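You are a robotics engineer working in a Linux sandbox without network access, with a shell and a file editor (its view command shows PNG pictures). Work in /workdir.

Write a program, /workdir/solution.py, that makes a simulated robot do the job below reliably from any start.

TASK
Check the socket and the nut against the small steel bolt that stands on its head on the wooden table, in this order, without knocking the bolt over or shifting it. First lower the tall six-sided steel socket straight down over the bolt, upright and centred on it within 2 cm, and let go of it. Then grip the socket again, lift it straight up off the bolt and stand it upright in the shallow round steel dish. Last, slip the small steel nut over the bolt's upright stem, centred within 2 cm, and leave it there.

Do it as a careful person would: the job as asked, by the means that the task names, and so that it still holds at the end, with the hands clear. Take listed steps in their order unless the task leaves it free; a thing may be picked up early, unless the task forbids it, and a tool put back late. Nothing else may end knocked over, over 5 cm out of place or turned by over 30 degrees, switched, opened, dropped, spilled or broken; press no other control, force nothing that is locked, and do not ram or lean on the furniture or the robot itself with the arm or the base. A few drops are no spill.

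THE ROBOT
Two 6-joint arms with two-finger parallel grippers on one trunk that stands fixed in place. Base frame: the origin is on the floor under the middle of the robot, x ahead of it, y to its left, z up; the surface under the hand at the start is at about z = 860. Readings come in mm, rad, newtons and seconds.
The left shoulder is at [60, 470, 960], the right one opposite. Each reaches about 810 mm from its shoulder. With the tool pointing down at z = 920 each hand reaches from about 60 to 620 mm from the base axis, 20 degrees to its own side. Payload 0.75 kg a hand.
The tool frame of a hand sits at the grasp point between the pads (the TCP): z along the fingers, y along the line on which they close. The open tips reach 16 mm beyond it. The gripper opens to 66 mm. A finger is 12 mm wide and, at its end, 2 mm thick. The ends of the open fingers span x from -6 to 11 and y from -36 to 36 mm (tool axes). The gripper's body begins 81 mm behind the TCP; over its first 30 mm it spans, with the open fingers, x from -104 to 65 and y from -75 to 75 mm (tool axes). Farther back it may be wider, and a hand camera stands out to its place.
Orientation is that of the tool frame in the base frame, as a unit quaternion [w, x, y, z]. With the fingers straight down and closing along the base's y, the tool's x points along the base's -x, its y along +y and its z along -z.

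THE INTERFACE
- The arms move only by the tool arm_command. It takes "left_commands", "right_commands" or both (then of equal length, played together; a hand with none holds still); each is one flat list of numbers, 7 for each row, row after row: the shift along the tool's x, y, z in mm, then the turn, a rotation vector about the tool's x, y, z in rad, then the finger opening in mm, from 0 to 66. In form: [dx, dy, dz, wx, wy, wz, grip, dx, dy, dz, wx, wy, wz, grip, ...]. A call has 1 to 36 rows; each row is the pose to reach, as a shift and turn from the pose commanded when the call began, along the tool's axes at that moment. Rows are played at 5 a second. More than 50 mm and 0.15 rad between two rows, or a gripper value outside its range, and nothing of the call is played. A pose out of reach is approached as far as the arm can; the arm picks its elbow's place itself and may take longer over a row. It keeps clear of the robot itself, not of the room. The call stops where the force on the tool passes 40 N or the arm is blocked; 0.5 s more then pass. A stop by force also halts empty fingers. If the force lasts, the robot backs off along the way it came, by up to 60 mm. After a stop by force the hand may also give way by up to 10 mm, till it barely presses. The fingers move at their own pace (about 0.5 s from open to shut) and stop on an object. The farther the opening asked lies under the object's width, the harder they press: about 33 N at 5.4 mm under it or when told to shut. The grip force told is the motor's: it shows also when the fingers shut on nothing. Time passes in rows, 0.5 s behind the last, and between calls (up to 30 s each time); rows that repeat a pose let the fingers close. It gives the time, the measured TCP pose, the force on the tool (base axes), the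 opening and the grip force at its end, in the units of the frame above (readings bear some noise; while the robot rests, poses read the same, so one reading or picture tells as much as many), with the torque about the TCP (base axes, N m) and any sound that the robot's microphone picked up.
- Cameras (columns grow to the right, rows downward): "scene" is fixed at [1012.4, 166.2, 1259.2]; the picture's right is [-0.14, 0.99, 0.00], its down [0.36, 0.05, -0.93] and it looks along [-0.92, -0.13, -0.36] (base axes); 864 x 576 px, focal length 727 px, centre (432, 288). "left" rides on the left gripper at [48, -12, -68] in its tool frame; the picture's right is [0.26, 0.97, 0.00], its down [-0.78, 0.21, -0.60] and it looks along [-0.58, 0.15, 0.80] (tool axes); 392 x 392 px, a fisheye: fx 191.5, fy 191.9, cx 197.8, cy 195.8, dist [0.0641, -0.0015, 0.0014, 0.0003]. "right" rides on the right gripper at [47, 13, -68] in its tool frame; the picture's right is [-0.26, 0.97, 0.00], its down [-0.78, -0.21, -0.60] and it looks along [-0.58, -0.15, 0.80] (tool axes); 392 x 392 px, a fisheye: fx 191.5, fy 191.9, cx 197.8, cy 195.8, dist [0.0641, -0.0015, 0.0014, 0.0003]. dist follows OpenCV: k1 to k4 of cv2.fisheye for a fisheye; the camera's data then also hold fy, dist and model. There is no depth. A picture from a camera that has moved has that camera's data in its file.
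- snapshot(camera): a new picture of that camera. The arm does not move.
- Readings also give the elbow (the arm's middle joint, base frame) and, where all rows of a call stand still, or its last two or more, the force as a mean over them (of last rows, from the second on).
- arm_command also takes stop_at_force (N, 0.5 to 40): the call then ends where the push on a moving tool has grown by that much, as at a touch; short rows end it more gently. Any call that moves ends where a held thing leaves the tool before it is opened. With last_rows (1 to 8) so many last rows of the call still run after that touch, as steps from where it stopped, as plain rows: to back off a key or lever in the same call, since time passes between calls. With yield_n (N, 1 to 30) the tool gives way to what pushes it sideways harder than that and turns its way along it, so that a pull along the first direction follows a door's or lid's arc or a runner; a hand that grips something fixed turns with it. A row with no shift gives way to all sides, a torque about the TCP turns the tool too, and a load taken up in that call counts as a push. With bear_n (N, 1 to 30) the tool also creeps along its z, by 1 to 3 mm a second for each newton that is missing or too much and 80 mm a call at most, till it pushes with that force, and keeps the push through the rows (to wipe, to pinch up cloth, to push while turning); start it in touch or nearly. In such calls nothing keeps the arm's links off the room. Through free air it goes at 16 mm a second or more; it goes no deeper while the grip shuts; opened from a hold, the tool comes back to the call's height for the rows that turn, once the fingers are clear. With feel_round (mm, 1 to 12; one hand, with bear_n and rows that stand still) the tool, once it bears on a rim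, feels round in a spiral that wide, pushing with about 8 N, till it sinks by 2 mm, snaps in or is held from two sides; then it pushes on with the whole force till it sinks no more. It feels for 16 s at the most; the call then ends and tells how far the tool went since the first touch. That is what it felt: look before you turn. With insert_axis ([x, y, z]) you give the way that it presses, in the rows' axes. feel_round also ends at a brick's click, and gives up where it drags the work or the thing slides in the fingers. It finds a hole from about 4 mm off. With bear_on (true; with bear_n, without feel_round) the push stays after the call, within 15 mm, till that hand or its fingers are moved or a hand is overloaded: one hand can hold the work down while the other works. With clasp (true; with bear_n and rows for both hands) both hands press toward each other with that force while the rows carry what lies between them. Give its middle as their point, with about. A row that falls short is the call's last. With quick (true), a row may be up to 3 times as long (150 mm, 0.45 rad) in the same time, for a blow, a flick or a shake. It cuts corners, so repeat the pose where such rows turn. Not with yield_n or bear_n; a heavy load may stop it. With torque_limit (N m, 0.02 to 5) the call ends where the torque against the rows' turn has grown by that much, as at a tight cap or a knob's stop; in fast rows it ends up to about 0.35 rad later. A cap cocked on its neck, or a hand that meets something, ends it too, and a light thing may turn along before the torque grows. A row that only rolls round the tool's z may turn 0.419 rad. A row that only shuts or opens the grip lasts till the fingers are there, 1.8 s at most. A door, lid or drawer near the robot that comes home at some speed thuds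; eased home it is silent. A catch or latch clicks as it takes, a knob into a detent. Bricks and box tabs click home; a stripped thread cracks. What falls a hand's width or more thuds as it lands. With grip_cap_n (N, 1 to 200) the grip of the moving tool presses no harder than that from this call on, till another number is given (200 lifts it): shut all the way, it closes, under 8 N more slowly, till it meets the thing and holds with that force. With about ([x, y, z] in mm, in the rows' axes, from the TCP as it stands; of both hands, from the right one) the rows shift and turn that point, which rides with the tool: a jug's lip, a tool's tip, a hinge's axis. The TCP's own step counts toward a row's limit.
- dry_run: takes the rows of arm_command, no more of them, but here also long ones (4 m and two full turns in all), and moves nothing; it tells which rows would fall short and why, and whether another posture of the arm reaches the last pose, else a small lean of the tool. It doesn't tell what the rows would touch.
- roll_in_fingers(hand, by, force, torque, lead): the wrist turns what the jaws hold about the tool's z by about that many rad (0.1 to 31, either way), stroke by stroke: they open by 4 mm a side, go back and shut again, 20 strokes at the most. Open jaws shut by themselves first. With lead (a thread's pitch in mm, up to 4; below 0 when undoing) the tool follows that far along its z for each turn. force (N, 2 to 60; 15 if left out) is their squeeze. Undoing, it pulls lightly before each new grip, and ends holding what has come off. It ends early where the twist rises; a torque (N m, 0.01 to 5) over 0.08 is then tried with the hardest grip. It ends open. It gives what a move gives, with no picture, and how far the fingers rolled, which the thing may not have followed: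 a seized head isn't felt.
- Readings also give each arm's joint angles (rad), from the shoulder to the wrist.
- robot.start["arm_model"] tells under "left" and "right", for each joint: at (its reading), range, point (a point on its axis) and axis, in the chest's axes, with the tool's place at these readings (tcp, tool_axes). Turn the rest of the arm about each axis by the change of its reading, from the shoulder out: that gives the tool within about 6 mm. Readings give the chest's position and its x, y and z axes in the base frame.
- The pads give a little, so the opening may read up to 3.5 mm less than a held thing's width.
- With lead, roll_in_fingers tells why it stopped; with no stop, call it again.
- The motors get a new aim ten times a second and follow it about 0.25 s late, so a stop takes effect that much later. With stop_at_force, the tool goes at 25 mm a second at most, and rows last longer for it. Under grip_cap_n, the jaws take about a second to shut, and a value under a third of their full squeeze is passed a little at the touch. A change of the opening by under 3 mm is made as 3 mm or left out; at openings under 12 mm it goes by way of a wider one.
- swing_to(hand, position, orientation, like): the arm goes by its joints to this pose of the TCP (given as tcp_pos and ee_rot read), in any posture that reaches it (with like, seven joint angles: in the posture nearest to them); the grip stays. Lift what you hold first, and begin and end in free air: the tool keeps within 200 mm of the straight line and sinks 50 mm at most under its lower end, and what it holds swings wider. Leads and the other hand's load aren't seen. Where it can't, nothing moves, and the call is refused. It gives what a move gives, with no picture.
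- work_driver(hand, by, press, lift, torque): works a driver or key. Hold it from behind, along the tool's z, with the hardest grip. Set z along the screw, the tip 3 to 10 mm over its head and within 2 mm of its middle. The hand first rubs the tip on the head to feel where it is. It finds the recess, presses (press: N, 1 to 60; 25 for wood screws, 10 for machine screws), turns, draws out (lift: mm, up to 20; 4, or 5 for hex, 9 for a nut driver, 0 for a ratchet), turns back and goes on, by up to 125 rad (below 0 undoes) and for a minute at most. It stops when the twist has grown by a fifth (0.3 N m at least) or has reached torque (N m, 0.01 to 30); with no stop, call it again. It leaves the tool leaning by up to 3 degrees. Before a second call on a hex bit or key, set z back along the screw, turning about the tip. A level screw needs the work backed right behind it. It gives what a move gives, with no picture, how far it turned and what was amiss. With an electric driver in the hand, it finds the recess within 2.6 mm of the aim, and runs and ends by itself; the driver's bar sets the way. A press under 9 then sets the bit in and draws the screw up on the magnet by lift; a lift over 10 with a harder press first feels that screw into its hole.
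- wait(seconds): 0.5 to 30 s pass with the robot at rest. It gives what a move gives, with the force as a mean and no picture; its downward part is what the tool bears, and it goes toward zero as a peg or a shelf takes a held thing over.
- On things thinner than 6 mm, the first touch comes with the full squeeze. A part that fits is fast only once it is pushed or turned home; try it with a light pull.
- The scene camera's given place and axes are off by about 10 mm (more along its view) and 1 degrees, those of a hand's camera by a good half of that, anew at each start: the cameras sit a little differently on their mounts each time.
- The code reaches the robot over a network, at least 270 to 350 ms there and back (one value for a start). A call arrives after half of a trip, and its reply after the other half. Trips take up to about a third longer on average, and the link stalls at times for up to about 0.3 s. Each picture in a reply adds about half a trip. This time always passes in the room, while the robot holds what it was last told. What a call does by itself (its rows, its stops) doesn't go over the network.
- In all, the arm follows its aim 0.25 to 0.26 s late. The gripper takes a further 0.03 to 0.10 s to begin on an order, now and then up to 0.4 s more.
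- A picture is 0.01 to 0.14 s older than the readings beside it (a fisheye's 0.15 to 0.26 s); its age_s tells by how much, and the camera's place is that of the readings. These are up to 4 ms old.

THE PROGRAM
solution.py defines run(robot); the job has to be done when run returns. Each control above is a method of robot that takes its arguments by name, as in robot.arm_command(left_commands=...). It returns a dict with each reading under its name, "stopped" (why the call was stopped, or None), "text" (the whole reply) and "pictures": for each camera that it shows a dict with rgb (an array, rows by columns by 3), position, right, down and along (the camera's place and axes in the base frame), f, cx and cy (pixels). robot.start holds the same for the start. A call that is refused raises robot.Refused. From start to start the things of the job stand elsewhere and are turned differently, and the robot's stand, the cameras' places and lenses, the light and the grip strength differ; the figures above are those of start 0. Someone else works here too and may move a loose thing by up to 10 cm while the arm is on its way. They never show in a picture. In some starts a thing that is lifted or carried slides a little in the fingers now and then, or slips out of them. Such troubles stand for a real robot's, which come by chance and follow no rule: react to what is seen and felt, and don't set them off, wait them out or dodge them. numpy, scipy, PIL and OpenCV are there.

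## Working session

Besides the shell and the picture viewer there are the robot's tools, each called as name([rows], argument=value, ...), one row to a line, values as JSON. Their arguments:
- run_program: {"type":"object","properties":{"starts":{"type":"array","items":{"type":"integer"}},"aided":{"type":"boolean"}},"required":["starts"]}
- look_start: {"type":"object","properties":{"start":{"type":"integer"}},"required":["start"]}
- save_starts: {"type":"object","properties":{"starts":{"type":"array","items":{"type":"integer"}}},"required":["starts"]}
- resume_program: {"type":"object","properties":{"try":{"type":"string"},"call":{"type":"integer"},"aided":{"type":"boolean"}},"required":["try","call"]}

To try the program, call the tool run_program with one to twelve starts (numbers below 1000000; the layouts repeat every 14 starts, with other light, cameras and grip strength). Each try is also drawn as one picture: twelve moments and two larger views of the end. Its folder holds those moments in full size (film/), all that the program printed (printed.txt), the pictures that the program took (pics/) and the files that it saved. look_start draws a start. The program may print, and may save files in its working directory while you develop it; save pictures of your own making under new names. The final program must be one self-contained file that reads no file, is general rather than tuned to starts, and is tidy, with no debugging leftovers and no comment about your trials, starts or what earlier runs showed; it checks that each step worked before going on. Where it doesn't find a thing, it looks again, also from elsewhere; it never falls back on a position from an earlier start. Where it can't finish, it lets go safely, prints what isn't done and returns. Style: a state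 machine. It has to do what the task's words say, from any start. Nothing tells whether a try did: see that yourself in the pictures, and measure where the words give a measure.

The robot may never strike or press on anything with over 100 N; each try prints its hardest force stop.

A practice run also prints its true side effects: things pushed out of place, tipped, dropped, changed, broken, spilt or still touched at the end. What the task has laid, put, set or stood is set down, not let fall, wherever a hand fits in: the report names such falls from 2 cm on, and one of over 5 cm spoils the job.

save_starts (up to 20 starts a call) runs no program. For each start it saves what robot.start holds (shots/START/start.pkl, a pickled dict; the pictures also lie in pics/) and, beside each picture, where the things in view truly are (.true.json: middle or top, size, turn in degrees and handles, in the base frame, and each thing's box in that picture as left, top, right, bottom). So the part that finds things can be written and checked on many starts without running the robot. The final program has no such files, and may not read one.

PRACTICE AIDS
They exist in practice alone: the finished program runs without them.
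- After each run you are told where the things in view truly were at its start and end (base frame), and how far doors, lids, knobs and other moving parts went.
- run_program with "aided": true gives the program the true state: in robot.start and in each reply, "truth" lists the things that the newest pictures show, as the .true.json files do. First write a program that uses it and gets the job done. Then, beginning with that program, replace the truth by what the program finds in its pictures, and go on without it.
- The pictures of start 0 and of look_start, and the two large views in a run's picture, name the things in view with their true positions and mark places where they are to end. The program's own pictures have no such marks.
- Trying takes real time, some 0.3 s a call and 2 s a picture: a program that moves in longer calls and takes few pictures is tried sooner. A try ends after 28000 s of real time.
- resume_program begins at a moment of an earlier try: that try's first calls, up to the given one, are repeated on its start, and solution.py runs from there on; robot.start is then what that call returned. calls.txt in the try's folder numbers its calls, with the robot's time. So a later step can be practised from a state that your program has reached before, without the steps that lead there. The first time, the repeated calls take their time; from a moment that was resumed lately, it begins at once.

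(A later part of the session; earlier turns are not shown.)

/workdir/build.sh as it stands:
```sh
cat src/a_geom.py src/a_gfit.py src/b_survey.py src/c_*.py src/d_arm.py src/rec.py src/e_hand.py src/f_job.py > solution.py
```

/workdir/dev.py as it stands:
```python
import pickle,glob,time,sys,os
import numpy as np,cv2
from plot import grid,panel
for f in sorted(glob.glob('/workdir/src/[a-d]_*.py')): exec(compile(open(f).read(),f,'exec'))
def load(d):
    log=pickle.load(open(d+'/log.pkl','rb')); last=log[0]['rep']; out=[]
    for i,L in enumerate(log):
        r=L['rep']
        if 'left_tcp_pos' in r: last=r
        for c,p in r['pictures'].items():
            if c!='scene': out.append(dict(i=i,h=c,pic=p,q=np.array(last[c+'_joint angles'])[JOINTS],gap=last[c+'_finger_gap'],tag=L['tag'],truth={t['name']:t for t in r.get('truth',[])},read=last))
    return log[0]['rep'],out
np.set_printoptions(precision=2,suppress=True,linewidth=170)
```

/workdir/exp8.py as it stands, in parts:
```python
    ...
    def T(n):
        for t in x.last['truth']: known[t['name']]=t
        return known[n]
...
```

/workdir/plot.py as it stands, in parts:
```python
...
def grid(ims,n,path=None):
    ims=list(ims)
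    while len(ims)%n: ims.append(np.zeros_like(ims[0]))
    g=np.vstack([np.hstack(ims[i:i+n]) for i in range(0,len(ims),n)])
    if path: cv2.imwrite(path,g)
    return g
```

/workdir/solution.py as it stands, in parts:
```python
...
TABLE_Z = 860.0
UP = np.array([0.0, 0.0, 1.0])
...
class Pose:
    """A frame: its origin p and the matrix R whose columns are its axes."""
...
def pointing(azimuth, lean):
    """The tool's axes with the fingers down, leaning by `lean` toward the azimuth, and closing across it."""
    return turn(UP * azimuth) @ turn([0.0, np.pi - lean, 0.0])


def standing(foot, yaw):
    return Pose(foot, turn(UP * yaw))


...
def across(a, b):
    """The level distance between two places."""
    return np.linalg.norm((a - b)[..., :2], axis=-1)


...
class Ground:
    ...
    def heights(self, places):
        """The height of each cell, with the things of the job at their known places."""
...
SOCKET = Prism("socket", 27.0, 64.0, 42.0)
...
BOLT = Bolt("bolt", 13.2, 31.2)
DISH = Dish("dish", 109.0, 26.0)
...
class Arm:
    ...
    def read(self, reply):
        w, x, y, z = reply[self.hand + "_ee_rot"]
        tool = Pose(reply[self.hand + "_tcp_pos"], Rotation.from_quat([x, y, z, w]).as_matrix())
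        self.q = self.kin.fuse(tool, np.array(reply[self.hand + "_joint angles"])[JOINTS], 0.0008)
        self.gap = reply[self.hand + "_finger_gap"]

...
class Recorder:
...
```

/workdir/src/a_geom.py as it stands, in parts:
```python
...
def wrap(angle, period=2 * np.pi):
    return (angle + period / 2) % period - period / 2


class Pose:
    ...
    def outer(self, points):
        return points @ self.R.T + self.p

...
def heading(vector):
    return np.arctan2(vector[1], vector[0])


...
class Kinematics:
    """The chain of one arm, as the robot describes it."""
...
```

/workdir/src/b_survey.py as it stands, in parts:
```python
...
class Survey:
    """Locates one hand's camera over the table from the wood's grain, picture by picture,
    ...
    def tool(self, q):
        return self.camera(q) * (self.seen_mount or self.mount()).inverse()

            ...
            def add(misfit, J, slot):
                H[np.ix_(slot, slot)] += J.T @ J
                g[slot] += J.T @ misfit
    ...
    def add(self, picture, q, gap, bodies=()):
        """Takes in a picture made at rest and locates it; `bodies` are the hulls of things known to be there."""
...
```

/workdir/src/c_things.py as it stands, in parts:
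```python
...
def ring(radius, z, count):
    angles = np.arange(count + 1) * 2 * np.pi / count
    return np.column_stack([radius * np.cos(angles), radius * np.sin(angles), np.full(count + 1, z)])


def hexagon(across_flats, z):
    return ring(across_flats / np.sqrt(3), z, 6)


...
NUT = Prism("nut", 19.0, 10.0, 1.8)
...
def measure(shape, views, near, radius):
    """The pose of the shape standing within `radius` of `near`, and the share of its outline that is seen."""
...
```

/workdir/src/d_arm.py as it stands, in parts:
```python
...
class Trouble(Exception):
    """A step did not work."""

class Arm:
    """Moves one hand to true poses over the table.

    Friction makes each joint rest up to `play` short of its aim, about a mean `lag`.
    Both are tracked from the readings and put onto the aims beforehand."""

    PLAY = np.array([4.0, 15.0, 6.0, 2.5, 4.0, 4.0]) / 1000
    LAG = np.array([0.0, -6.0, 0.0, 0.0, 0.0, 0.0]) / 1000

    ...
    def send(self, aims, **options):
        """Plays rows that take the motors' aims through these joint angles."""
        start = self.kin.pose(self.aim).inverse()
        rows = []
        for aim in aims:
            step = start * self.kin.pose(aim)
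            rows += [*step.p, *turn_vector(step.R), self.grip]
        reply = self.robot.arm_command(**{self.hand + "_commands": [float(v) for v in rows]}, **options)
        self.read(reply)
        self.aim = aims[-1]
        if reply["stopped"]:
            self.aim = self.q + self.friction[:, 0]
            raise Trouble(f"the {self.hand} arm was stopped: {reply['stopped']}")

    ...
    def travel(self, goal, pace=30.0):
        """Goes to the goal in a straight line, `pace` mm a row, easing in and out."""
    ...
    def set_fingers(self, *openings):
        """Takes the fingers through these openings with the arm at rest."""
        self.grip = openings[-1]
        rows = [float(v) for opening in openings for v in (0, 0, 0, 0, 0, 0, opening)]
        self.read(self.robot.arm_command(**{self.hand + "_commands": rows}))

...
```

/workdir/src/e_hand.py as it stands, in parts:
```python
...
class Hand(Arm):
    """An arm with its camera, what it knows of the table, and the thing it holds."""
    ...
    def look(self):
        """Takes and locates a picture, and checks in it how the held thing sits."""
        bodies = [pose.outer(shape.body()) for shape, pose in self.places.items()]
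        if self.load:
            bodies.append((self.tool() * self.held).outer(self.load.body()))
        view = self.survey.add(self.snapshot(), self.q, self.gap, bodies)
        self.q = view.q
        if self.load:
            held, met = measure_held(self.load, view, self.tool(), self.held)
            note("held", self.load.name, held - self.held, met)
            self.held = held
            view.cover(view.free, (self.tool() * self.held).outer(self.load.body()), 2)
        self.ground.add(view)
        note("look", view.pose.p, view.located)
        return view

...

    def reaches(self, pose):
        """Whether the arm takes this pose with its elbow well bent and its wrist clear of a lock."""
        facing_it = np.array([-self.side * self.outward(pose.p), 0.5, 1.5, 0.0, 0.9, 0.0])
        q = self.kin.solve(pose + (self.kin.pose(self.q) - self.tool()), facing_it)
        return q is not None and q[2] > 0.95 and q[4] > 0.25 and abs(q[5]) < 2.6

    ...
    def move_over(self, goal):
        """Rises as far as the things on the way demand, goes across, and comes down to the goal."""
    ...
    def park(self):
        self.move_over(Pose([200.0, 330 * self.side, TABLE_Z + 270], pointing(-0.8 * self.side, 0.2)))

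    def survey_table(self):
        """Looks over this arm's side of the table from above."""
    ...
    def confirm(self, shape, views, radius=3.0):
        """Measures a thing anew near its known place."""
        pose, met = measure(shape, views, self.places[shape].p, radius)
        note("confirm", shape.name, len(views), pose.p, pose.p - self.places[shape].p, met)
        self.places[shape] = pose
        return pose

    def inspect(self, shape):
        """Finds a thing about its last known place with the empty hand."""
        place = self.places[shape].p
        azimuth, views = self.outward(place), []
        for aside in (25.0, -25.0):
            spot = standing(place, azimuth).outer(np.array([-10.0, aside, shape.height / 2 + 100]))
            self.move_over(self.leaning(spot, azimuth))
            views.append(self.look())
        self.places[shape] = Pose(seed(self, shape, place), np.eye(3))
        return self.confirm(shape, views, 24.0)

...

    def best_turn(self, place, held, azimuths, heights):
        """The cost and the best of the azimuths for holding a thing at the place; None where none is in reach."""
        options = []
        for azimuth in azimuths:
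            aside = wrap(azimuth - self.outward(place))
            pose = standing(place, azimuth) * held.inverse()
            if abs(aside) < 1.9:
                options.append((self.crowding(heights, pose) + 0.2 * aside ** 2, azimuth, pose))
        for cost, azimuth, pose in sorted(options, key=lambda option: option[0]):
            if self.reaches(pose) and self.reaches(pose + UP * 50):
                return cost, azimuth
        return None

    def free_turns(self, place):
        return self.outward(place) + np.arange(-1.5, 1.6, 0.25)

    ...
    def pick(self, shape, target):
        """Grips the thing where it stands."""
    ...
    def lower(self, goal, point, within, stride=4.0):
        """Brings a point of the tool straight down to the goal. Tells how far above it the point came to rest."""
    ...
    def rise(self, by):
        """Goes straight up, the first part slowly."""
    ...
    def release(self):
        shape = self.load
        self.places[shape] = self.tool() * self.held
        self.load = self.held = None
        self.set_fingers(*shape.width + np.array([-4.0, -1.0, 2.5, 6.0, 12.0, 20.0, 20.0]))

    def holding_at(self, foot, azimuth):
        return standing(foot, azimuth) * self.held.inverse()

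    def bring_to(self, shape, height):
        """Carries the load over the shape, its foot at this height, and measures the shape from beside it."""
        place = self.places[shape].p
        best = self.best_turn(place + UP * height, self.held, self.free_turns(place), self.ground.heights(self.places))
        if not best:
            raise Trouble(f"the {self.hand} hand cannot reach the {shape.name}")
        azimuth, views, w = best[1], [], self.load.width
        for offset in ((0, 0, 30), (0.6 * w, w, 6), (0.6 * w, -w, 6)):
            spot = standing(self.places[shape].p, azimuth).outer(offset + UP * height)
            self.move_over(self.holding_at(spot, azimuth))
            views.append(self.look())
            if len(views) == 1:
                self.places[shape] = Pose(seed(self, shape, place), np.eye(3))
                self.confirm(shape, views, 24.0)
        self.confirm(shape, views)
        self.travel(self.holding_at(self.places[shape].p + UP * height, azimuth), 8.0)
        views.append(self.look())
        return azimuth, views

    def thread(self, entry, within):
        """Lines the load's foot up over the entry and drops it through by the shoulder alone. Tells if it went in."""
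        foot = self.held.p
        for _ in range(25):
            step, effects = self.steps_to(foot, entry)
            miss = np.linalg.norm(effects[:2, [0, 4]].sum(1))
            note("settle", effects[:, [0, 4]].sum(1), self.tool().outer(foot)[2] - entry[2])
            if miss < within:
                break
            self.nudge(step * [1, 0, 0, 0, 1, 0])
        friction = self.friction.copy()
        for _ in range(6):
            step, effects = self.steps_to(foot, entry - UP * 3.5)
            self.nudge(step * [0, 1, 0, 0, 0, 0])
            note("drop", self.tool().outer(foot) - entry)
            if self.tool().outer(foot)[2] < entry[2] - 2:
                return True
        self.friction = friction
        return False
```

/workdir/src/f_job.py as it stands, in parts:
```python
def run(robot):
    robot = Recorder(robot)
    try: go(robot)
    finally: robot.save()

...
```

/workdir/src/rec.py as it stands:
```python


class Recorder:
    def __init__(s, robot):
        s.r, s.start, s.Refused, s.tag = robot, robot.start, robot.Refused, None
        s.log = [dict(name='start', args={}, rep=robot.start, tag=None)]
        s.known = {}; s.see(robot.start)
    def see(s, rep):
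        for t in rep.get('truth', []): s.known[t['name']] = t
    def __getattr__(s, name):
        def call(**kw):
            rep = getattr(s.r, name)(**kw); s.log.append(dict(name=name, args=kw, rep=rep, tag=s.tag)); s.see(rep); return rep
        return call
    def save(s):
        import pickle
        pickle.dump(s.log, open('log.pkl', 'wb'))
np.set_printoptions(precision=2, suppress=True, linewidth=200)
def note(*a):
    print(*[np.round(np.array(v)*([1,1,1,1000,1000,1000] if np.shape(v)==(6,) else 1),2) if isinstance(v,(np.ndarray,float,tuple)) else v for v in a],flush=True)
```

View /workdir/pics/a.png

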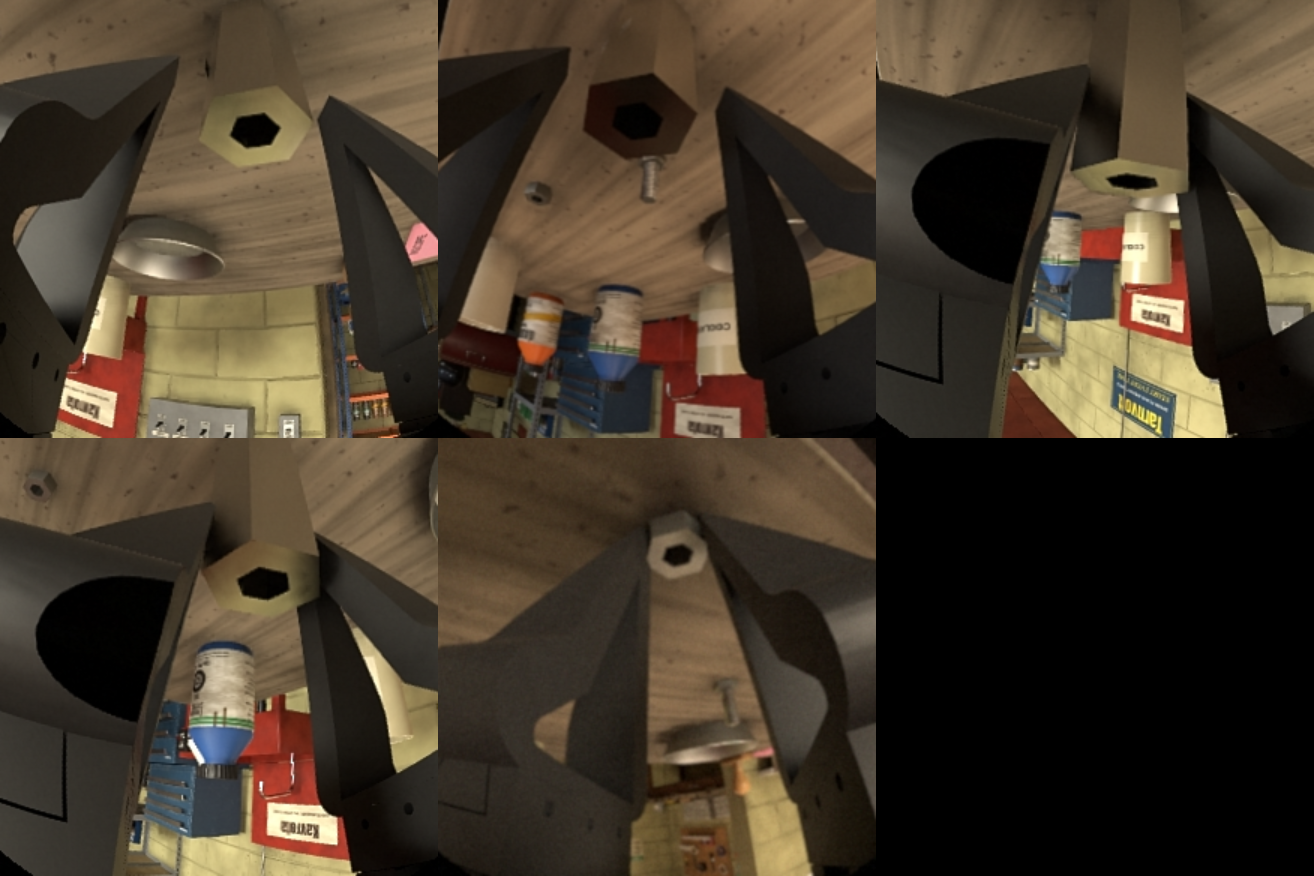

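```bash
cd /workdir && cat > t_x.py <<'E'
from dev import *
from t_dims import draw
st,P=load('runs/008_start0'); S=Survey(Kinematics(st,'right'),st['pictures']['right']); ims=[]
for p in P:
    if p['h']!='right': continue
    v=S.add(p['pic'],p['q'],p['gap']); T=S.tool(v.q)
    print(p['i'],p['gap'],v.located,T.p,'az %.0f'%np.degrees(heading(T.R[:,1])-np.pi/2),p['truth'].get('nut',{}).get('yaw'),end=' ')
    if p['gap']<25:
        Q,met=measure(NUT,[v],T.outer(np.array([4,0,16.])),8); print('yaw-az %.0f'%np.degrees(wrap(heading(Q.R[:,0])-heading(T.R[:,1])+np.pi/2,np.pi/3)),met,end='')
    print()
E
python3 t_x.py | head -12; grep -n "az\|yaw" exp8.py | head
```

```text
0 66.0 False [ 276.29  -81.21 1096.54] az 0 -74.0 
3 66.0 True [ 252.21 -111.8   955.92] az 44 -74.0 
5 66.0 True [ 253.3  -110.64  908.72] az 44 -74.0 
14 66.0 True [ 254.06 -109.06  879.78] az 43 -74.0 
18 17.8 True [ 252.26 -112.87  879.84] az 43 -74.0 yaw-az -1 0.6923076923076923
20 17.8 True [ 251.49 -114.51  940.35] az 44 -73.0 yaw-az -28 0.38461538461538464
22 17.8 True [343.34  -4.99 956.86] az 45 -73.0 yaw-az -19 0.5714285714285714
36 17.8 True [345.4  -11.25 917.5 ] az 45 -74.0 yaw-az 3 0.7142857142857143
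42 17.8 True [345.44 -11.02 913.83] az 45 -74.0 yaw-az 5 0.6923076923076923
56 17.8 True [346.42  -9.85 907.97] az 45 -75.0 yaw-az 30 0.8461538461538461
58 17.8 True [346.44  -9.84 907.72] az 45 -75.0 yaw-az -29 0.8571428571428571
10:    def show(tag,h,n): print(tag,x.last[h+'_tcp_pos'],'F',x.last[h+'_force'],'obj',T(n)['centre'],T(n)['tilt'],T(n)['yaw'],'bolt',T('bolt')['centre'],T('bolt')['tilt'],T('bolt')['yaw'],x.last['stopped'])
26:        h='right'; az=azim(h,b); yaw=np.radians(T(S)['yaw']); az=yaw+np.round((az-yaw)/(np.pi/3))*np.pi/3
27:        R=tool_R(az,np.radians(10)); g=np.array([s[0],s[1],866.])-R[:,2]*11
```

```bash
cd /workdir
python3 - <<'E'
s=open('src/c_things.py').read()
s=s.replace('''    return ring(across_flats / np.sqrt(3), z, 6)
''','''    return ring(across_flats / np.sqrt(3), z, 6)[:, [1, 0, 2]][::-1]
''')
open('src/c_things.py','w').write(s)
s=open('src/rec.py').read()
s=s.replace(",flush=True)",",file=NOTES,flush=True)")+"NOTES=open('notes.txt','w')\n"
open('src/rec.py','w').write(s)
s=open('src/f_job.py').read()
s=s.replace("    finally: robot.save()","    except Trouble as e: print('TROUBLE',e); note('TROUBLE',e)\n    finally: robot.save()")
open('src/f_job.py','w').write(s)
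E
sh build.sh
```

```text
(no output)
```

run_program(starts=[0,1], aided=true)

```text
start 0: the program ran to its end; ended at 88 s after 45 calls; force stops 0; side effects: none; picture: runs/013_start0/film.png
truly, at the start (base frame, mm): deep plug socket middle [301.0, 215.0, 892.0], turned -7.0 degrees; bolt middle [346.0, -11.0, 876.0], turned -15.0 degrees; parts dish middle [477.0, 74.0, 873.0], turned -150.0 degrees; nut middle [255.0, -118.0, 865.0], turned -74.0 degrees; mixing cup middle [300.0, -250.0, 911.0], turned -90.0 degrees; two-cycle oil bottle cap middle [500.0, -250.0, 1004.0], turned -90.0 degrees; two-cycle oil bottle middle [500.0, -250.0, 935.0], turned -90.0 degrees; shop rag middle [302.0, -322.0, 865.0], its own corners [[343.0, -308.0, 861.0], [337.0, -305.0, 862.0], [327.0, -303.0, 861.0], [333.0, -273.0, 865.0]], 33% lying open; stir stick middle [240.0, -380.0, 863.0], turned -90.0 degrees; rubber stamp middle [620.0, 250.0, 899.0], turned -180.0 degrees; coolant overflow tank middle [610.0, -130.0, 920.0], turned -90.0 degrees; service card middle [600.0, 350.0, 861.0], turned -180.0 degrees; mixing fuel bottle cap middle [450.0, -460.0, 1004.0], turned -90.0 degrees
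truly, at the end (base frame, mm): deep plug socket middle [304.0, 218.0, 892.0], turned -7.0 degrees; bolt middle [346.0, -11.0, 876.0], turned -15.0 degrees; parts dish middle [477.0, 74.0, 873.0], turned -150.0 degrees; nut middle [255.0, -118.0, 865.0], turned -74.0 degrees; mixing cup middle [300.0, -250.0, 911.0], turned -90.0 degrees; stir stick middle [240.0, -380.0, 863.0], turned -90.0 degrees; shop rag middle [302.0, -322.0, 865.0], its own corners [[343.0, -308.0, 861.0], [337.0, -305.0, 862.0], [327.0, -303.0, 861.0], [333.0, -273.0, 865.0]], 33% lying open; mixing fuel bottle cap middle [450.0, -460.0, 1004.0], turned -90.0 degrees; rubber stamp middle [620.0, 250.0, 899.0], turned -180.0 degrees; service card middle [600.0, 350.0, 861.0], turned -180.0 degrees; two-cycle oil bottle cap middle [500.0, -250.0, 1004.0], turned -90.0 degrees; mixing fuel bottle middle [450.0, -460.0, 935.0], turned -90.0 degrees; two-cycle oil bottle middle [500.0, -250.0, 935.0], turned -90.0 degrees; coolant bottle cap middle [560.0, -360.0, 1004.0], turned -90.0 degrees; coolant bottle middle [560.0, -360.0, 935.0], turned -90.0 degrees
TROUBLE the left arm was stopped: stopped in row 6 (left hand): the held thing left the tool; the commanded pose is now the measured one

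start 1: the program ran to its end; ended at 168 s after 92 calls; force stops 0; side effects: plug socket is still touched; picture: runs/013_start1/film.png
truly, at the start (base frame, mm): deep plug socket middle [290.0, 157.0, 892.0], turned -98.0 degrees; bolt middle [343.0, 87.0, 876.0], turned -98.0 degrees; parts dish middle [474.0, 79.0, 873.0], turned 16.0 degrees; nut middle [300.0, -4.0, 865.0], turned -152.0 degrees; mixing cup middle [300.0, -200.0, 911.0], turned -90.0 degrees; two-cycle oil bottle cap middle [500.0, -200.0, 1004.0], turned -90.0 degrees; shop rag middle [302.0, -272.0, 865.0], its own corners [[343.0, -258.0, 861.0], [337.0, -255.0, 862.0], [327.0, -253.0, 861.0], [333.0, -223.0, 865.0]], 33% lying open; two-cycle oil bottle middle [500.0, -200.0, 935.0], turned -90.0 degrees; stir stick middle [240.0, -330.0, 863.0], turned -90.0 degrees; coolant overflow tank middle [610.0, -80.0, 920.0], turned -90.0 degrees; coolant bottle cap middle [560.0, -310.0, 1004.0], turned -90.0 degrees; mixing fuel bottle cap middle [450.0, -410.0, 1004.0], turned -90.0 degrees; coolant bottle middle [560.0, -310.0, 935.0], turned -90.0 degrees; mixing fuel bottle middle [450.0, -410.0, 935.0], turned -90.0 degrees
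truly, at the end (base frame, mm): deep plug socket middle [343.0, 83.0, 940.0], turned -105.0 degrees; bolt middle [342.0, 87.0, 876.0], turned -99.0 degrees; parts dish middle [474.0, 79.0, 873.0], turned 16.0 degrees; nut middle [300.0, -4.0, 865.0], turned -152.0 degrees; stir stick middle [240.0, -330.0, 863.0], turned -90.0 degrees; mixing cup middle [300.0, -200.0, 911.0], turned -90.0 degrees; shop rag middle [302.0, -272.0, 865.0], its own corners [[343.0, -258.0, 861.0], [337.0, -255.0, 862.0], [327.0, -253.0, 861.0], [333.0, -223.0, 865.0]], 33% lying open; mixing fuel bottle cap middle [450.0, -410.0, 1004.0], turned -90.0 degrees; coolant overflow tank middle [610.0, -80.0, 920.0], turned -90.0 degrees; two-cycle oil bottle cap middle [500.0, -200.0, 1004.0], turned -90.0 degrees; mixing fuel bottle middle [450.0, -410.0, 935.0], turned -90.0 degrees; two-cycle oil bottle middle [500.0, -200.0, 935.0], turned -90.0 degrees; rubber stamp middle [620.0, 300.0, 899.0], turned -180.0 degrees; coolant bottle cap middle [560.0, -310.0, 1004.0], turned -90.0 degrees; coolant bottle middle [560.0, -310.0, 935.0], turned -90.0 degrees; service card middle [600.0, 400.0, 861.0], turned -180.0 degrees
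TROUBLE the left hand cannot reach the dish
```

```bash
cd /workdir && grep -v "^look.*True" runs/013_start0/notes.txt | tail -14; echo; grep -v "^look.*True" runs/013_start1/notes.txt | sed -n '14,200p'; python3 - <<'E'
import pickle
L=pickle.load(open('/workdir/runs/013_start0/log.pkl','rb'))
for l in L[-6:]:
    r=l['rep']; print(l['name'],r.get('time_s'),r.get('left_tcp_pos'),r.get('left_finger_gap'),r.get('left_grasp_force'),[(t['centre'],t['tilt']) for t in r.get('truth',[]) if 'sock' in t['name']])
print(L[-1]['rep']['text'])
E
```

```text
confirm socket 1 [310.91 224.39 860.  ] [0.08 0.06 0.  ] 0.81
confirm socket 2 [311.01 224.43 860.  ] [0.11 0.05 0.  ] 0.89
lower [ 1.31 -0.9   8.48] 4.0
lower [0.82 0.3  5.32] 4.0
lower [0.42 0.48 1.17] 3.72
lower [0.59 0.23 0.46] 1.2
confirm socket 3 [311.05 224.46 860.  ] [0.04 0.03 0.  ] 0.91
at grasp [ 0.19  0.22 -0.63] [0.07 0.37 0.58]
confirm socket 1 [311.78 224.69 860.  ] [0.73 0.23 0.  ] 1.0
gripped 27.1 [ -1.81   0.64   0.39  -5.56 -30.18  -5.67]
rise [0.59 1.1  2.2 ]
rise [-0.36  0.04  7.32]
rise [ 0.66  0.91 13.05]
TROUBLE the left arm was stopped: stopped in row 6 (left hand): the held thing left the tool; the commanded pose is now the measured one

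lower [0.05 0.36 1.16] 2.94
lower [-0.51  0.08  0.68] 1.2
confirm socket 3 [293.07 152.78 860.  ] [ 0.05 -0.05  0.  ] 0.98
at grasp [-0.73 -0.37 -0.26] [ 0.29 -0.7   0.4 ]
confirm socket 1 [292.34 151.7  860.  ] [-0.73 -1.08  0.  ] 0.91
gripped 27.0 [ -1.26  -0.16  -0.15   4.9  -26.52  11.68]
rise [-0.78  0.26  0.24]
rise [0.03 1.65 5.92]
rise [-0.12  0.12 11.27]
rise [-0.54  0.49 23.06]
held socket [ 0.06  0.06  0.27 -0.23  3.84 -8.76] 0.86
move over [294.5  150.33 942.33] [344.19  85.18 990.69] 1037.44
held socket [-0.32  0.07  0.29 -1.34 -2.7  -3.4 ] 0.82
confirm bolt 1 [337.94  90.41 860.  ] [-5.06  3.41  0.  ] 0.55
move over [344.97  85.06 990.81] [370.32  91.75 966.91] 990.81
held socket [ 0.12  0.08 -0.09 -1.56  1.17 -2.53] 0.91
move over [372.8   89.5  967.84] [326.92  59.59 966.84] 967.84
held socket [ 0.05  0.06  0.02 -1.39  1.04  0.75] 1.0
confirm bolt 3 [339.88  85.97 860.  ] [ 1.94 -4.45  0.  ] 0.39
held socket [-0.13 -0.01  0.06 -0.38 -1.59 -2.39] 0.77
confirm bolt 3 [339.89  85.99 860.  ] [0.01 0.02 0.  ] 0.42
held socket [-0.11  0.02  0.09  0.04 -0.94  1.48] 0.82
lower [ 0.62 -1.44 13.53] 3.0
lower [-0.22  0.8   9.14] 3.0
lower [-0.18  0.01  6.27] 3.0
lower [-0.06 -0.21  6.27] 3.0
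lower [ 0.29 -0.43  6.24] 3.0
lower [ 0.68 -0.66  6.12] 3.0
rest 6.12
rise [-0.65  0.77  2.  ]
rise [0.09 0.08 7.2 ]
rise [-0.19  0.44 10.83]
rise [-0.39  0.12 50.55]
confirm socket 1 [342.06  84.04 866.12] [ 1.5  -1.29  0.  ] 0.4
TRUTH {'deep': ([342.0, 87.0, 892.0], 0), 'bolt': ([342.0, 87.0, 876.0], 0), 'part': ([474.0, 79.0, 873.0], 0), 'nut': ([300.0, -4.0, 865.0], 0)}
move over [342.38  82.36 969.67] [356.35 106.86 998.12] 998.12
move over [357.21 105.   998.63] [315.98  77.36 998.12] 998.63
confirm socket 2 [342.93  83.99 866.12] [ 0.93 -3.01  0.  ] 0.4
plan socket [0.26 5.52 0.25] 0.18
move over [317.7   77.45 998.79] [343.98  82.99 978.07] 998.79
confirm socket 1 [341.63  84.   866.12] [-1.31  0.02  0.  ] 0.44
confirm socket 2 [340.96  84.28 866.12] [-0.67  0.27  0.  ] 0.44
lower [ 0.27 -0.16  8.22] 4.0
lower [-0.18  0.49  2.73] 4.0
lower [-0.6   0.14  0.54] 1.91
confirm socket 3 [340.73  84.33 866.12] [-0.23  0.05  0.  ] 0.4
at grasp [-1.01  0.13 -0.  ] [ 0.8  -0.58  0.25]
confirm socket 1 [341.23  85.24 866.12] [0.5  0.92 0.  ] 0.48
gripped 27.0 [  0.53   0.69  -0.24  -5.26 -24.21 -59.87]
rise [-0.79  0.76  1.27]
rise [0.31 0.59 4.94]
rise [ 0.36  0.19 11.07]
rise [ 0.52 -2.74 48.6 ]
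held socket [ 0.72 -0.07  1.76 -0.74  8.18 15.87] 0.57
TRUTH {'deep': ([343.0, 83.0, 940.0], 1), 'bolt': ([342.0, 87.0, 876.0], 0), 'part': ([474.0, 79.0, 873.0], 0), 'nut': ([300.0, -4.0, 865.0], 0)}
TROUBLE the left hand cannot reach the dish
arm_command 80.2 [301.6, 217.1, 921.3] 27.1 32.6 [([302.0, 215.0, 892.0], 0)]
snapshot None None None None [([302.0, 215.0, 892.0], 0)]
arm_command 82.6 [301.3, 218.3, 924.0] 27.1 32.9 [([301.0, 216.0, 895.0], 0)]
arm_command 84.1 [300.2, 217.4, 929.0] 27.1 32.4 [([301.0, 215.0, 900.0], 1)]
arm_command 85.6 [301.0, 218.4, 934.6] 27.1 32.7 [([302.0, 216.0, 905.0], 1)]
arm_command 87.8 [301.7, 217.8, 946.2] 0.0 25.3 [([304.0, 218.0, 892.0], 0)]
time_s: 87.8
left_tcp_pos: [301.7, 217.8, 946.2]
left_ee_rot: [0.059, 0.516, 0.851, -0.078]
left_force: [0.9, -1.9, -0.4]
left_moment: [0.14, 0.05, -0.04]
left_finger_gap: 0.0
left_grasp_force: 25.3
left_joint angles: [0.731, -0.049, 0.0, 2.032, 0.154, 1.019, -0.433]
left_elbow: [93.0, 439.9, 1263.0]
right_tcp_pos: [197.1, -339.6, 1125.1]
right_ee_rot: [0.096, -0.396, 0.913, 0.024]
right_force: [0.1, 0.2, 0.3]
right_moment: [0.0, 0.03, -0.01]
right_finger_gap: 66.0
right_grasp_force: 0.2
right_joint angles: [0.787, -0.658, 0.0, 1.934, -0.026, 1.672, -0.037]
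right_elbow: [-36.1, -566.9, 1234.0]
left joints allow a turn about the tool's z of: [2.618, -3.491]
chest position: [-0.2, -0.2, 959.9]
chest axes: [[1.0, 0.0, 0.0], [0.0, 1.0, 0.0], [0.0, 0.0, 1.0]]
stopped in row 6 (left hand): the held thing left the tool; the commanded pose is now the measured one
```

```bash
cd /workdir && cat > t_pics.py <<'E'
from dev import *
d=sys.argv[1]; h=sys.argv[2]; a,b=int(sys.argv[3]),int(sys.argv[4])
st,P=load(d); P=[p for p in P if p['h']==h]; print(len(P),[(k,p['i'],p['tag'],p['gap']) for k,p in enumerate(P)][a:b])
grid([np.ascontiguousarray(p['pic']['rgb'][...,::-1]) for p in P[a:b]],4,'pics/a.png')
E
python3 t_pics.py runs/013_start1 left 12 20
```

```text
26 [(12, 46, 's1', 27.0), (13, 50, 's1', 27.0), (14, 53, 's1', 27.0), (15, 55, 's1', 27.0), (16, 57, 's1', 27.0), (17, 59, 's1', 27.0), (18, 71, 's1', 47.4), (19, 74, 's2', 47.4)]
```

View /workdir/pics/a.png

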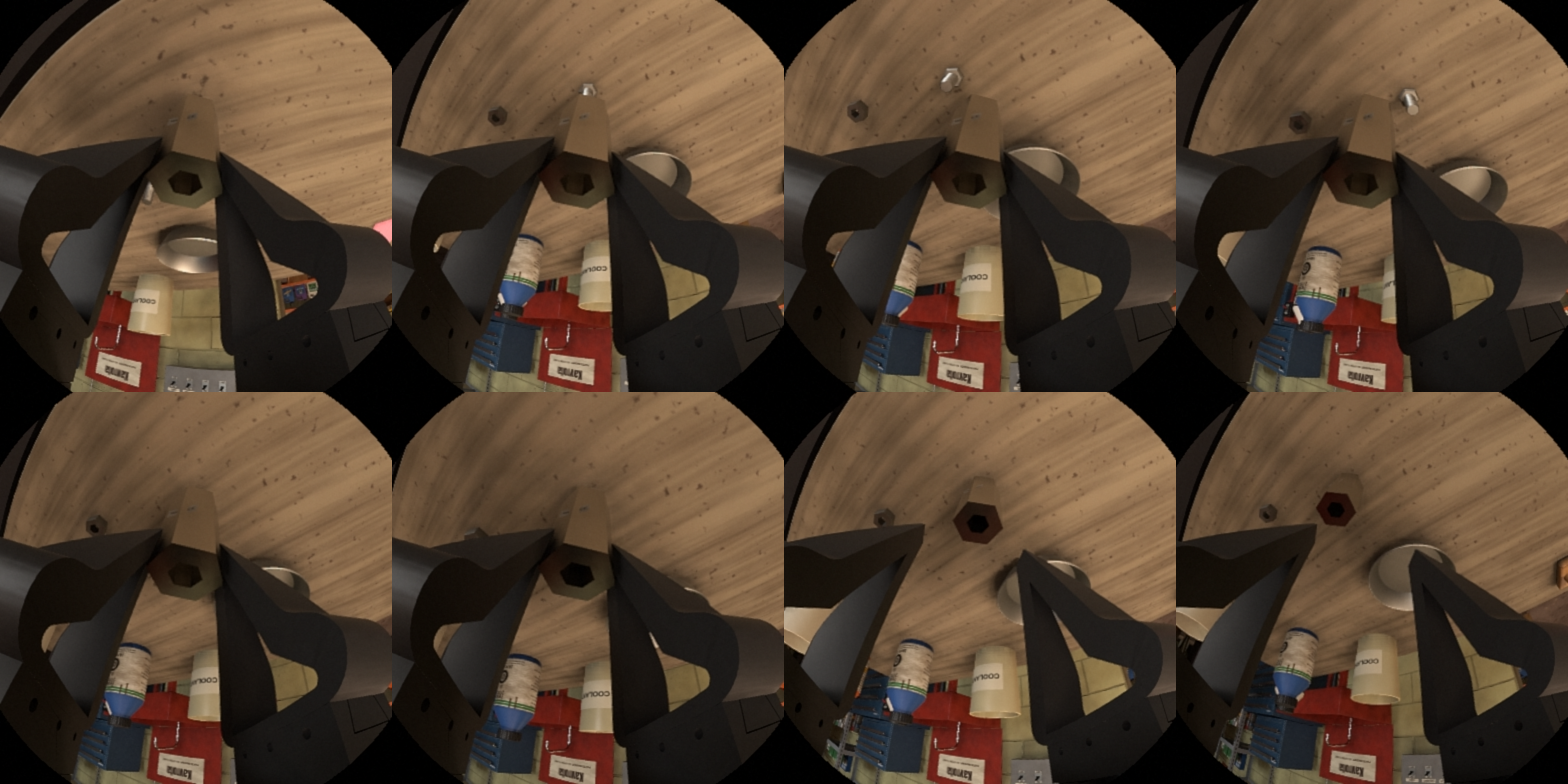

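```bash
cd /workdir && python3 - <<'E'
s=open('src/e_hand.py').read()
s=s.replace('''    def reaches(self, pose):
        """Whether the arm takes this pose with its elbow well bent and its wrist clear of a lock."""''','''    def reaches(self, pose, bend=1.0):
        """Whether the arm takes this pose with its elbow well bent and its wrist clear of a lock."""''').replace('q[2] > 0.95 and','q[2] > bend and')
s=s.replace('def best_turn(self, place, held, azimuths, heights):','def best_turn(self, place, held, azimuths, heights, bend=1.0):')
s=s.replace('if self.reaches(pose) and self.reaches(pose + UP * 50):','if self.reaches(pose, bend) and self.reaches(pose + UP * 50, bend):')
s=s.replace('''        self.places[shape] = Pose(seed(self, shape, place), np.eye(3))
        return self.confirm(shape, views, 24.0)''','''        return self.spot(shape, views)

    def spot(self, shape, views):
        self.places[shape] = Pose(seed(self, shape), np.eye(3))
        return self.confirm(shape, views, 24.0)''')
a=s.index('    def bring_to('); b=s.index('    def thread(')
s=s[:a]+'''    def bring_to(self, shape):
        """Carries the load to just over the shape, and measures the shape from either side on the way."""
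        place, over = self.places[shape].p, UP * (shape.height + 7)
        best = self.best_turn(place, self.held, self.free_turns(place), self.ground.heights(self.places), 0.75)
        if not best:
            raise Trouble(f"the {self.hand} hand cannot reach the {shape.name}")
        azimuth, views, w = best[1], [], self.load.width
        for offset in ((0.2 * w, 1.3 * w, 6), (0.2 * w, -1.3 * w, 6), (0.8 * w, -0.5 * w, 4)):
            spot = standing(self.places[shape].p + over, azimuth).outer(np.array(offset))
            self.move_over(self.holding_at(spot, azimuth))
            views.append(self.look())
            if len(views) == 2:
                self.spot(shape, views)
                if shape is DISH:
                    break
        self.confirm(shape, views)
        self.travel(self.holding_at(self.places[shape].p + over, azimuth), 8.0)
        return azimuth, views

'''+s[b:]
s=s.replace('''    def thread(self, entry, within):
''','''    def thread(self, entry, within):
''')
s=s.replace('''        self.ground.add(view)
        note("look", view.pose.p, view.located)''','''        self.ground.add(view)
        if not view.located: note("look", view.pose.p, view.located)''')
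s=s.replace('''        if self.load:
            held, met''','''        if self.load:
            held, met''')
open('src/e_hand.py','w').write(s)

s=open('src/d_arm.py').read()
s=s.replace('''class Arm:''','''class Slipped(Trouble):
    """The held thing has left the fingers."""


class Arm:''')
s=s.replace('''            raise Trouble(f"the {self.hand} arm was stopped: {reply['stopped']}")''','''            kind = Slipped if "left the tool" in reply["stopped"] else Trouble
            raise kind(f"the {self.hand} arm {reply['stopped']}")''')
open('src/d_arm.py','w').write(s)
E
cat > src/f_job.py <<'E'


# ---------------------------------------------------------------- the job

class Step:
    """Puts a thing on a target, to rest at `level`. At the height `entry` the two must line up within `fit`."""

    def __init__(self, words, thing, target, level, entry=None, fit=None):
        self.words, self.thing, self.target, self.level, self.entry, self.fit = words, thing, target, level, entry, fit


STEPS = [Step("lower the socket over the bolt", SOCKET, BOLT, 0.0, BOLT.head, 0.6),
         Step("stand the socket in the dish", SOCKET, DISH, DISH.floor),
         Step("slip the nut over the bolt", NUT, BOLT, BOLT.head, BOLT.height, 0.3)]


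class Job:
    """The state machine. Each state does its part, checks it and returns the next state."""

    def __init__(self, robot):
        self.places = {}
        self.hands = [Hand(robot, hand, self.places) for hand in ("right", "left")]
        self.hand, self.to_do, self.troubles, self.misses = None, list(STEPS), 0, 0
        self.robot = robot

    def use(self, hand):
        """Makes this the working hand, with the other one out of the way."""
        if self.hand not in (None, hand):
            self.hand.park()
        self.hand = hand
        return hand

    def survey(self):
        for hand in self.hands:
            hand.travel(Pose([200.0, 330 * hand.side, TABLE_Z + 270], pointing(-0.8 * hand.side, 0.2)))
        for hand in self.hands:
            self.use(hand).survey_table()
        for s in NAMES: self.places[s] = Pose(seed(self.hand, s), np.eye(3))
        return self.take

    def take(self):
        step = self.to_do[0]
        ends = np.array([self.places[step.thing].p, self.places[step.target].p])
        hand = self.use(min(self.hands, key=lambda h: across(ends, h.kin.shoulder).max() - 30 * (h is self.hand)))
        hand.pick(step.thing, ends[1] + UP * step.level)
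        hand.rise(BOLT.height + 8)
        return self.bring

    def bring(self):
        self.azimuth, self.views = self.hand.bring_to(self.to_do[0].target)
        return self.set_down

    def set_down(self):
        step, hand = self.to_do[0], self.hand
        foot = self.places[step.target].p
        if step.thing is SOCKET:
            hand.travel(hand.holding_at(foot + UP * 12, self.azimuth), 5.0)
        hand.look()
        target = hand.confirm(step.target, self.views)
        if step.entry and not hand.thread(target.p + UP * step.entry, step.fit):
            hand.look()
            hand.rise(target.p[2] + step.target.height + 10 - (hand.tool() * hand.held).p[2])
            raise Trouble(f"the {step.thing.name} met the {step.target.name}")
        note('rest', hand.lower(target + UP * step.level, hand.held.p, 0.8, 3.0))
        hand.look()
        hand.release()
        hand.rise(50)
        return self.verify

    def verify(self):
        step, hand = self.to_do[0], self.hand
        self.places[step.thing].p[2] = TABLE_Z + step.level
        pose = hand.confirm(step.thing, [hand.look()])
        note("off target", pose.p - self.places[step.target].p)
        self.to_do.pop(0)
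        return self.take if self.to_do else self.finish

    def recover(self):
        hand = self.hand
        if hand.load and hand.gap > hand.load.width - 4:
            return self.bring
        if hand.load:
            hand.places[hand.load] = Pose(np.r_[hand.tool().p[:2], TABLE_Z], np.eye(3))
            hand.load = hand.held = None
        hand.set_fingers(50.0, 50.0)
        hand.travel(hand.tool() + UP * 40)
        hand.look()
        if self.robot.known[NAMES[self.to_do[0].thing]]['tilt'] > 10: return self.finish
        return self.take

    def finish(self):
        self.hand.park()

    def run(self):
        state = self.survey
        while state:
            self.robot.tag = state.__name__
            note('==', state.__name__, self.to_do[0].words if self.to_do else '', [(k[:4], t['centre'], t['tilt']) for k, t in self.robot.known.items() if k in NAMES.values()])
            try:
                state = state()
            except Trouble as trouble:
                print(trouble); note("TROUBLE", state.__name__, trouble, self.hand.tool().p)
                self.troubles += 1
                state = self.recover if self.troubles < 6 else None
        for step in self.to_do:
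            print("Not done:", step.words)


def run(robot):
    robot = Recorder(robot)
    try: Job(robot).run()
    finally: robot.save()

NAMES={SOCKET:'deep plug socket',NUT:'nut',BOLT:'bolt',DISH:'parts dish'}
def seed(hand, shape):
    t=hand.robot.known[NAMES[shape]]
    return np.r_[t['centre'][:2], TABLE_Z]
E
sh build.sh; python3 -c "exec(open('solution.py').read())"
```

```text
(no output)
```

run_program(starts=[1,2,3], aided=true)

```text
start 1: the program ran to its end; ended at 408 s after 230 calls; force stops 0; side effects: none; picture: runs/014_start1/film.png
truly, at the start (base frame, mm): deep plug socket middle [290.0, 157.0, 892.0], turned -98.0 degrees; bolt middle [343.0, 87.0, 876.0], turned -98.0 degrees; parts dish middle [474.0, 79.0, 873.0], turned 16.0 degrees; nut middle [300.0, -4.0, 865.0], turned -152.0 degrees; mixing cup middle [300.0, -200.0, 911.0], turned -90.0 degrees; two-cycle oil bottle cap middle [500.0, -200.0, 1004.0], turned -90.0 degrees; shop rag middle [302.0, -272.0, 865.0], its own corners [[343.0, -258.0, 861.0], [337.0, -255.0, 862.0], [327.0, -253.0, 861.0], [333.0, -223.0, 865.0]], 33% lying open; two-cycle oil bottle middle [500.0, -200.0, 935.0], turned -90.0 degrees; stir stick middle [240.0, -330.0, 863.0], turned -90.0 degrees; coolant overflow tank middle [610.0, -80.0, 920.0], turned -90.0 degrees; coolant bottle cap middle [560.0, -310.0, 1004.0], turned -90.0 degrees; mixing fuel bottle cap middle [450.0, -410.0, 1004.0], turned -90.0 degrees; coolant bottle middle [560.0, -310.0, 935.0], turned -90.0 degrees; mixing fuel bottle middle [450.0, -410.0, 935.0], turned -90.0 degrees
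truly, at the end (base frame, mm): deep plug socket middle [475.0, 78.0, 896.0], turned -103.0 degrees; bolt middle [347.0, 83.0, 876.0], turned -100.0 degrees; parts dish middle [474.0, 79.0, 873.0], turned 15.0 degrees; nut middle [347.0, 83.0, 871.0], turned -100.0 degrees; stir stick middle [240.0, -330.0, 863.0], turned -90.0 degrees; mixing cup middle [300.0, -200.0, 911.0], turned -90.0 degrees; mixing fuel bottle cap middle [450.0, -410.0, 1004.0], turned -90.0 degrees; shop rag middle [302.0, -272.0, 865.0], its own corners [[343.0, -258.0, 861.0], [337.0, -255.0, 862.0], [327.0, -253.0, 861.0], [333.0, -223.0, 865.0]], 33% lying open; mixing fuel bottle middle [450.0, -410.0, 935.0], turned -90.0 degrees; two-cycle oil bottle cap middle [500.0, -200.0, 1004.0], turned -90.0 degrees; coolant bottle cap middle [560.0, -310.0, 1004.0], turned -90.0 degrees; two-cycle oil bottle middle [500.0, -200.0, 935.0], turned -90.0 degrees; coolant bottle middle [560.0, -310.0, 935.0], turned -90.0 degrees
the nut met the bolt
the nut met the bolt
the nut met the bolt

start 2: the program ran to its end; ended at 178 s after 102 calls; force stops 0; side effects: none; picture: runs/014_start2/film.png
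truly, at the start (base frame, mm): deep plug socket middle [240.0, 59.0, 892.0], turned -17.0 degrees; bolt middle [358.0, 15.0, 876.0], turned -158.0 degrees; parts dish middle [454.0, -20.0, 873.0], turned 99.0 degrees; nut middle [341.0, -211.0, 865.0], turned -177.0 degrees; two-cycle oil bottle cap middle [500.0, -300.0, 1004.0], turned -90.0 degrees; mixing cup middle [300.0, -300.0, 911.0], turned -90.0 degrees; two-cycle oil bottle middle [500.0, -300.0, 935.0], turned -90.0 degrees; shop rag middle [302.0, -372.0, 865.0], its own corners [[342.0, -358.0, 861.0], [337.0, -355.0, 862.0], [327.0, -353.0, 861.0], [333.0, -323.0, 865.0]], 33% lying open; coolant bottle cap middle [560.0, -410.0, 1004.0], turned -90.0 degrees; coolant overflow tank middle [610.0, -180.0, 920.0], turned -90.0 degrees; mixing fuel bottle cap middle [450.0, -510.0, 1004.0], turned -90.0 degrees; coolant bottle middle [560.0, -410.0, 935.0], turned -90.0 degrees; stir stick middle [240.0, -430.0, 863.0], turned -90.0 degrees; mixing fuel bottle middle [450.0, -510.0, 935.0], turned -90.0 degrees; rubber stamp middle [620.0, 200.0, 899.0], turned 180.0 degrees; service card middle [600.0, 300.0, 861.0], turned 180.0 degrees
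truly, at the end (base frame, mm): deep plug socket middle [357.0, 15.0, 892.0], turned 5.0 degrees; parts dish middle [454.0, -20.0, 873.0], turned 99.0 degrees; nut middle [341.0, -211.0, 865.0], turned -177.0 degrees; mixing cup middle [300.0, -300.0, 911.0], turned -90.0 degrees; shop rag middle [302.0, -372.0, 865.0], its own corners [[342.0, -358.0, 861.0], [337.0, -355.0, 862.0], [327.0, -353.0, 861.0], [333.0, -323.0, 865.0]], 33% lying open; stir stick middle [240.0, -430.0, 863.0], turned -90.0 degrees; two-cycle oil bottle cap middle [500.0, -300.0, 1004.0], turned -90.0 degrees; mixing fuel bottle cap middle [450.0, -510.0, 1004.0], turned -90.0 degrees; coolant overflow tank middle [610.0, -180.0, 920.0], turned -90.0 degrees; two-cycle oil bottle middle [500.0, -300.0, 935.0], turned -90.0 degrees; mixing fuel bottle middle [450.0, -510.0, 935.0], turned -90.0 degrees; rubber stamp middle [620.0, 200.0, 899.0], turned 180.0 degrees; coolant bottle cap middle [560.0, -410.0, 1004.0], turned -90.0 degrees; coolant bottle middle [560.0, -410.0, 935.0], turned -90.0 degrees; service card middle [600.0, 300.0, 861.0], turned 180.0 degrees
the left hand cannot reach [ 344.   14. 1130.]
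the left hand cannot reach [ 344.   13. 1130.]
the left hand cannot reach [ 343.   13. 1130.]
the left hand cannot reach [ 344.   10. 1130.]
the left hand cannot reach [ 345.   11. 1129.]
the left hand cannot reach [ 345.   11. 1129.]
Not done: stand the socket in the dish
Not done: slip the nut over the bolt

start 3: the program ran to its end; ended at 200 s after 100 calls; force stops 0; side effects: head bolt tipped; parts dish was pushed out of place; head bolt was pushed out of place; plug socket is still touched; picture: runs/014_start3/film.png
truly, at the start (base frame, mm): deep plug socket middle [292.0, 88.0, 892.0], turned -92.0 degrees; bolt middle [409.0, -2.0, 876.0], turned -141.0 degrees; parts dish middle [603.0, 54.0, 873.0], turned 128.0 degrees; nut middle [292.0, -113.0, 865.0], turned 87.0 degrees; mixing cup middle [350.0, -250.0, 911.0], turned -90.0 degrees; shop rag middle [352.0, -322.0, 865.0], its own corners [[393.0, -308.0, 861.0], [387.0, -305.0, 862.0], [377.0, -303.0, 861.0], [383.0, -273.0, 865.0]], 33% lying open; two-cycle oil bottle cap middle [550.0, -250.0, 1004.0], turned -90.0 degrees; stir stick middle [290.0, -380.0, 863.0], turned -90.0 degrees; two-cycle oil bottle middle [550.0, -250.0, 935.0], turned -90.0 degrees; mixing fuel bottle cap middle [500.0, -460.0, 1004.0], turned -90.0 degrees; coolant overflow tank middle [660.0, -130.0, 920.0], turned -90.0 degrees; coolant bottle cap middle [610.0, -360.0, 1004.0], turned -90.0 degrees; mixing fuel bottle middle [500.0, -460.0, 935.0], turned -90.0 degrees; coolant bottle middle [610.0, -360.0, 935.0], turned -90.0 degrees
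truly, at the end (base frame, mm): deep plug socket middle [580.0, 35.0, 915.0], turned 24.0 degrees; bolt middle [435.0, 1.0, 866.0], turned -67.0 degrees; parts dish middle [668.0, 51.0, 873.0], turned 105.0 degrees; nut middle [292.0, -113.0, 865.0], turned 87.0 degrees; coolant overflow tank middle [660.0, -130.0, 920.0], turned -90.0 degrees; rubber stamp middle [670.0, 250.0, 899.0], turned -180.0 degrees; mixing cup middle [350.0, -250.0, 911.0], turned -90.0 degrees; stir stick middle [290.0, -380.0, 863.0], turned -90.0 degrees; two-cycle oil bottle middle [550.0, -250.0, 935.0], turned -90.0 degrees; two-cycle oil bottle cap middle [550.0, -250.0, 1004.0], turned -90.0 degrees; shop rag middle [352.0, -322.0, 865.0], its own corners [[393.0, -308.0, 861.0], [387.0, -305.0, 862.0], [377.0, -303.0, 861.0], [383.0, -273.0, 865.0]], 33% lying open; service card middle [650.0, 350.0, 861.0], turned -180.0 degrees; mixing fuel bottle cap middle [500.0, -460.0, 1004.0], turned -90.0 degrees; mixing fuel bottle middle [500.0, -460.0, 935.0], turned -90.0 degrees; coolant bottle middle [610.0, -360.0, 935.0], turned -90.0 degrees; coolant bottle cap middle [610.0, -360.0, 1004.0], turned -90.0 degrees
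the left hand cannot reach [660.  43. 951.]
the left hand cannot reach the dish
the left hand cannot reach the dish
the left hand cannot reach the dish
the left hand cannot reach the dish
the left hand cannot reach the dish
Not done: stand the socket in the dish
Not done: slip the nut over the bolt
```

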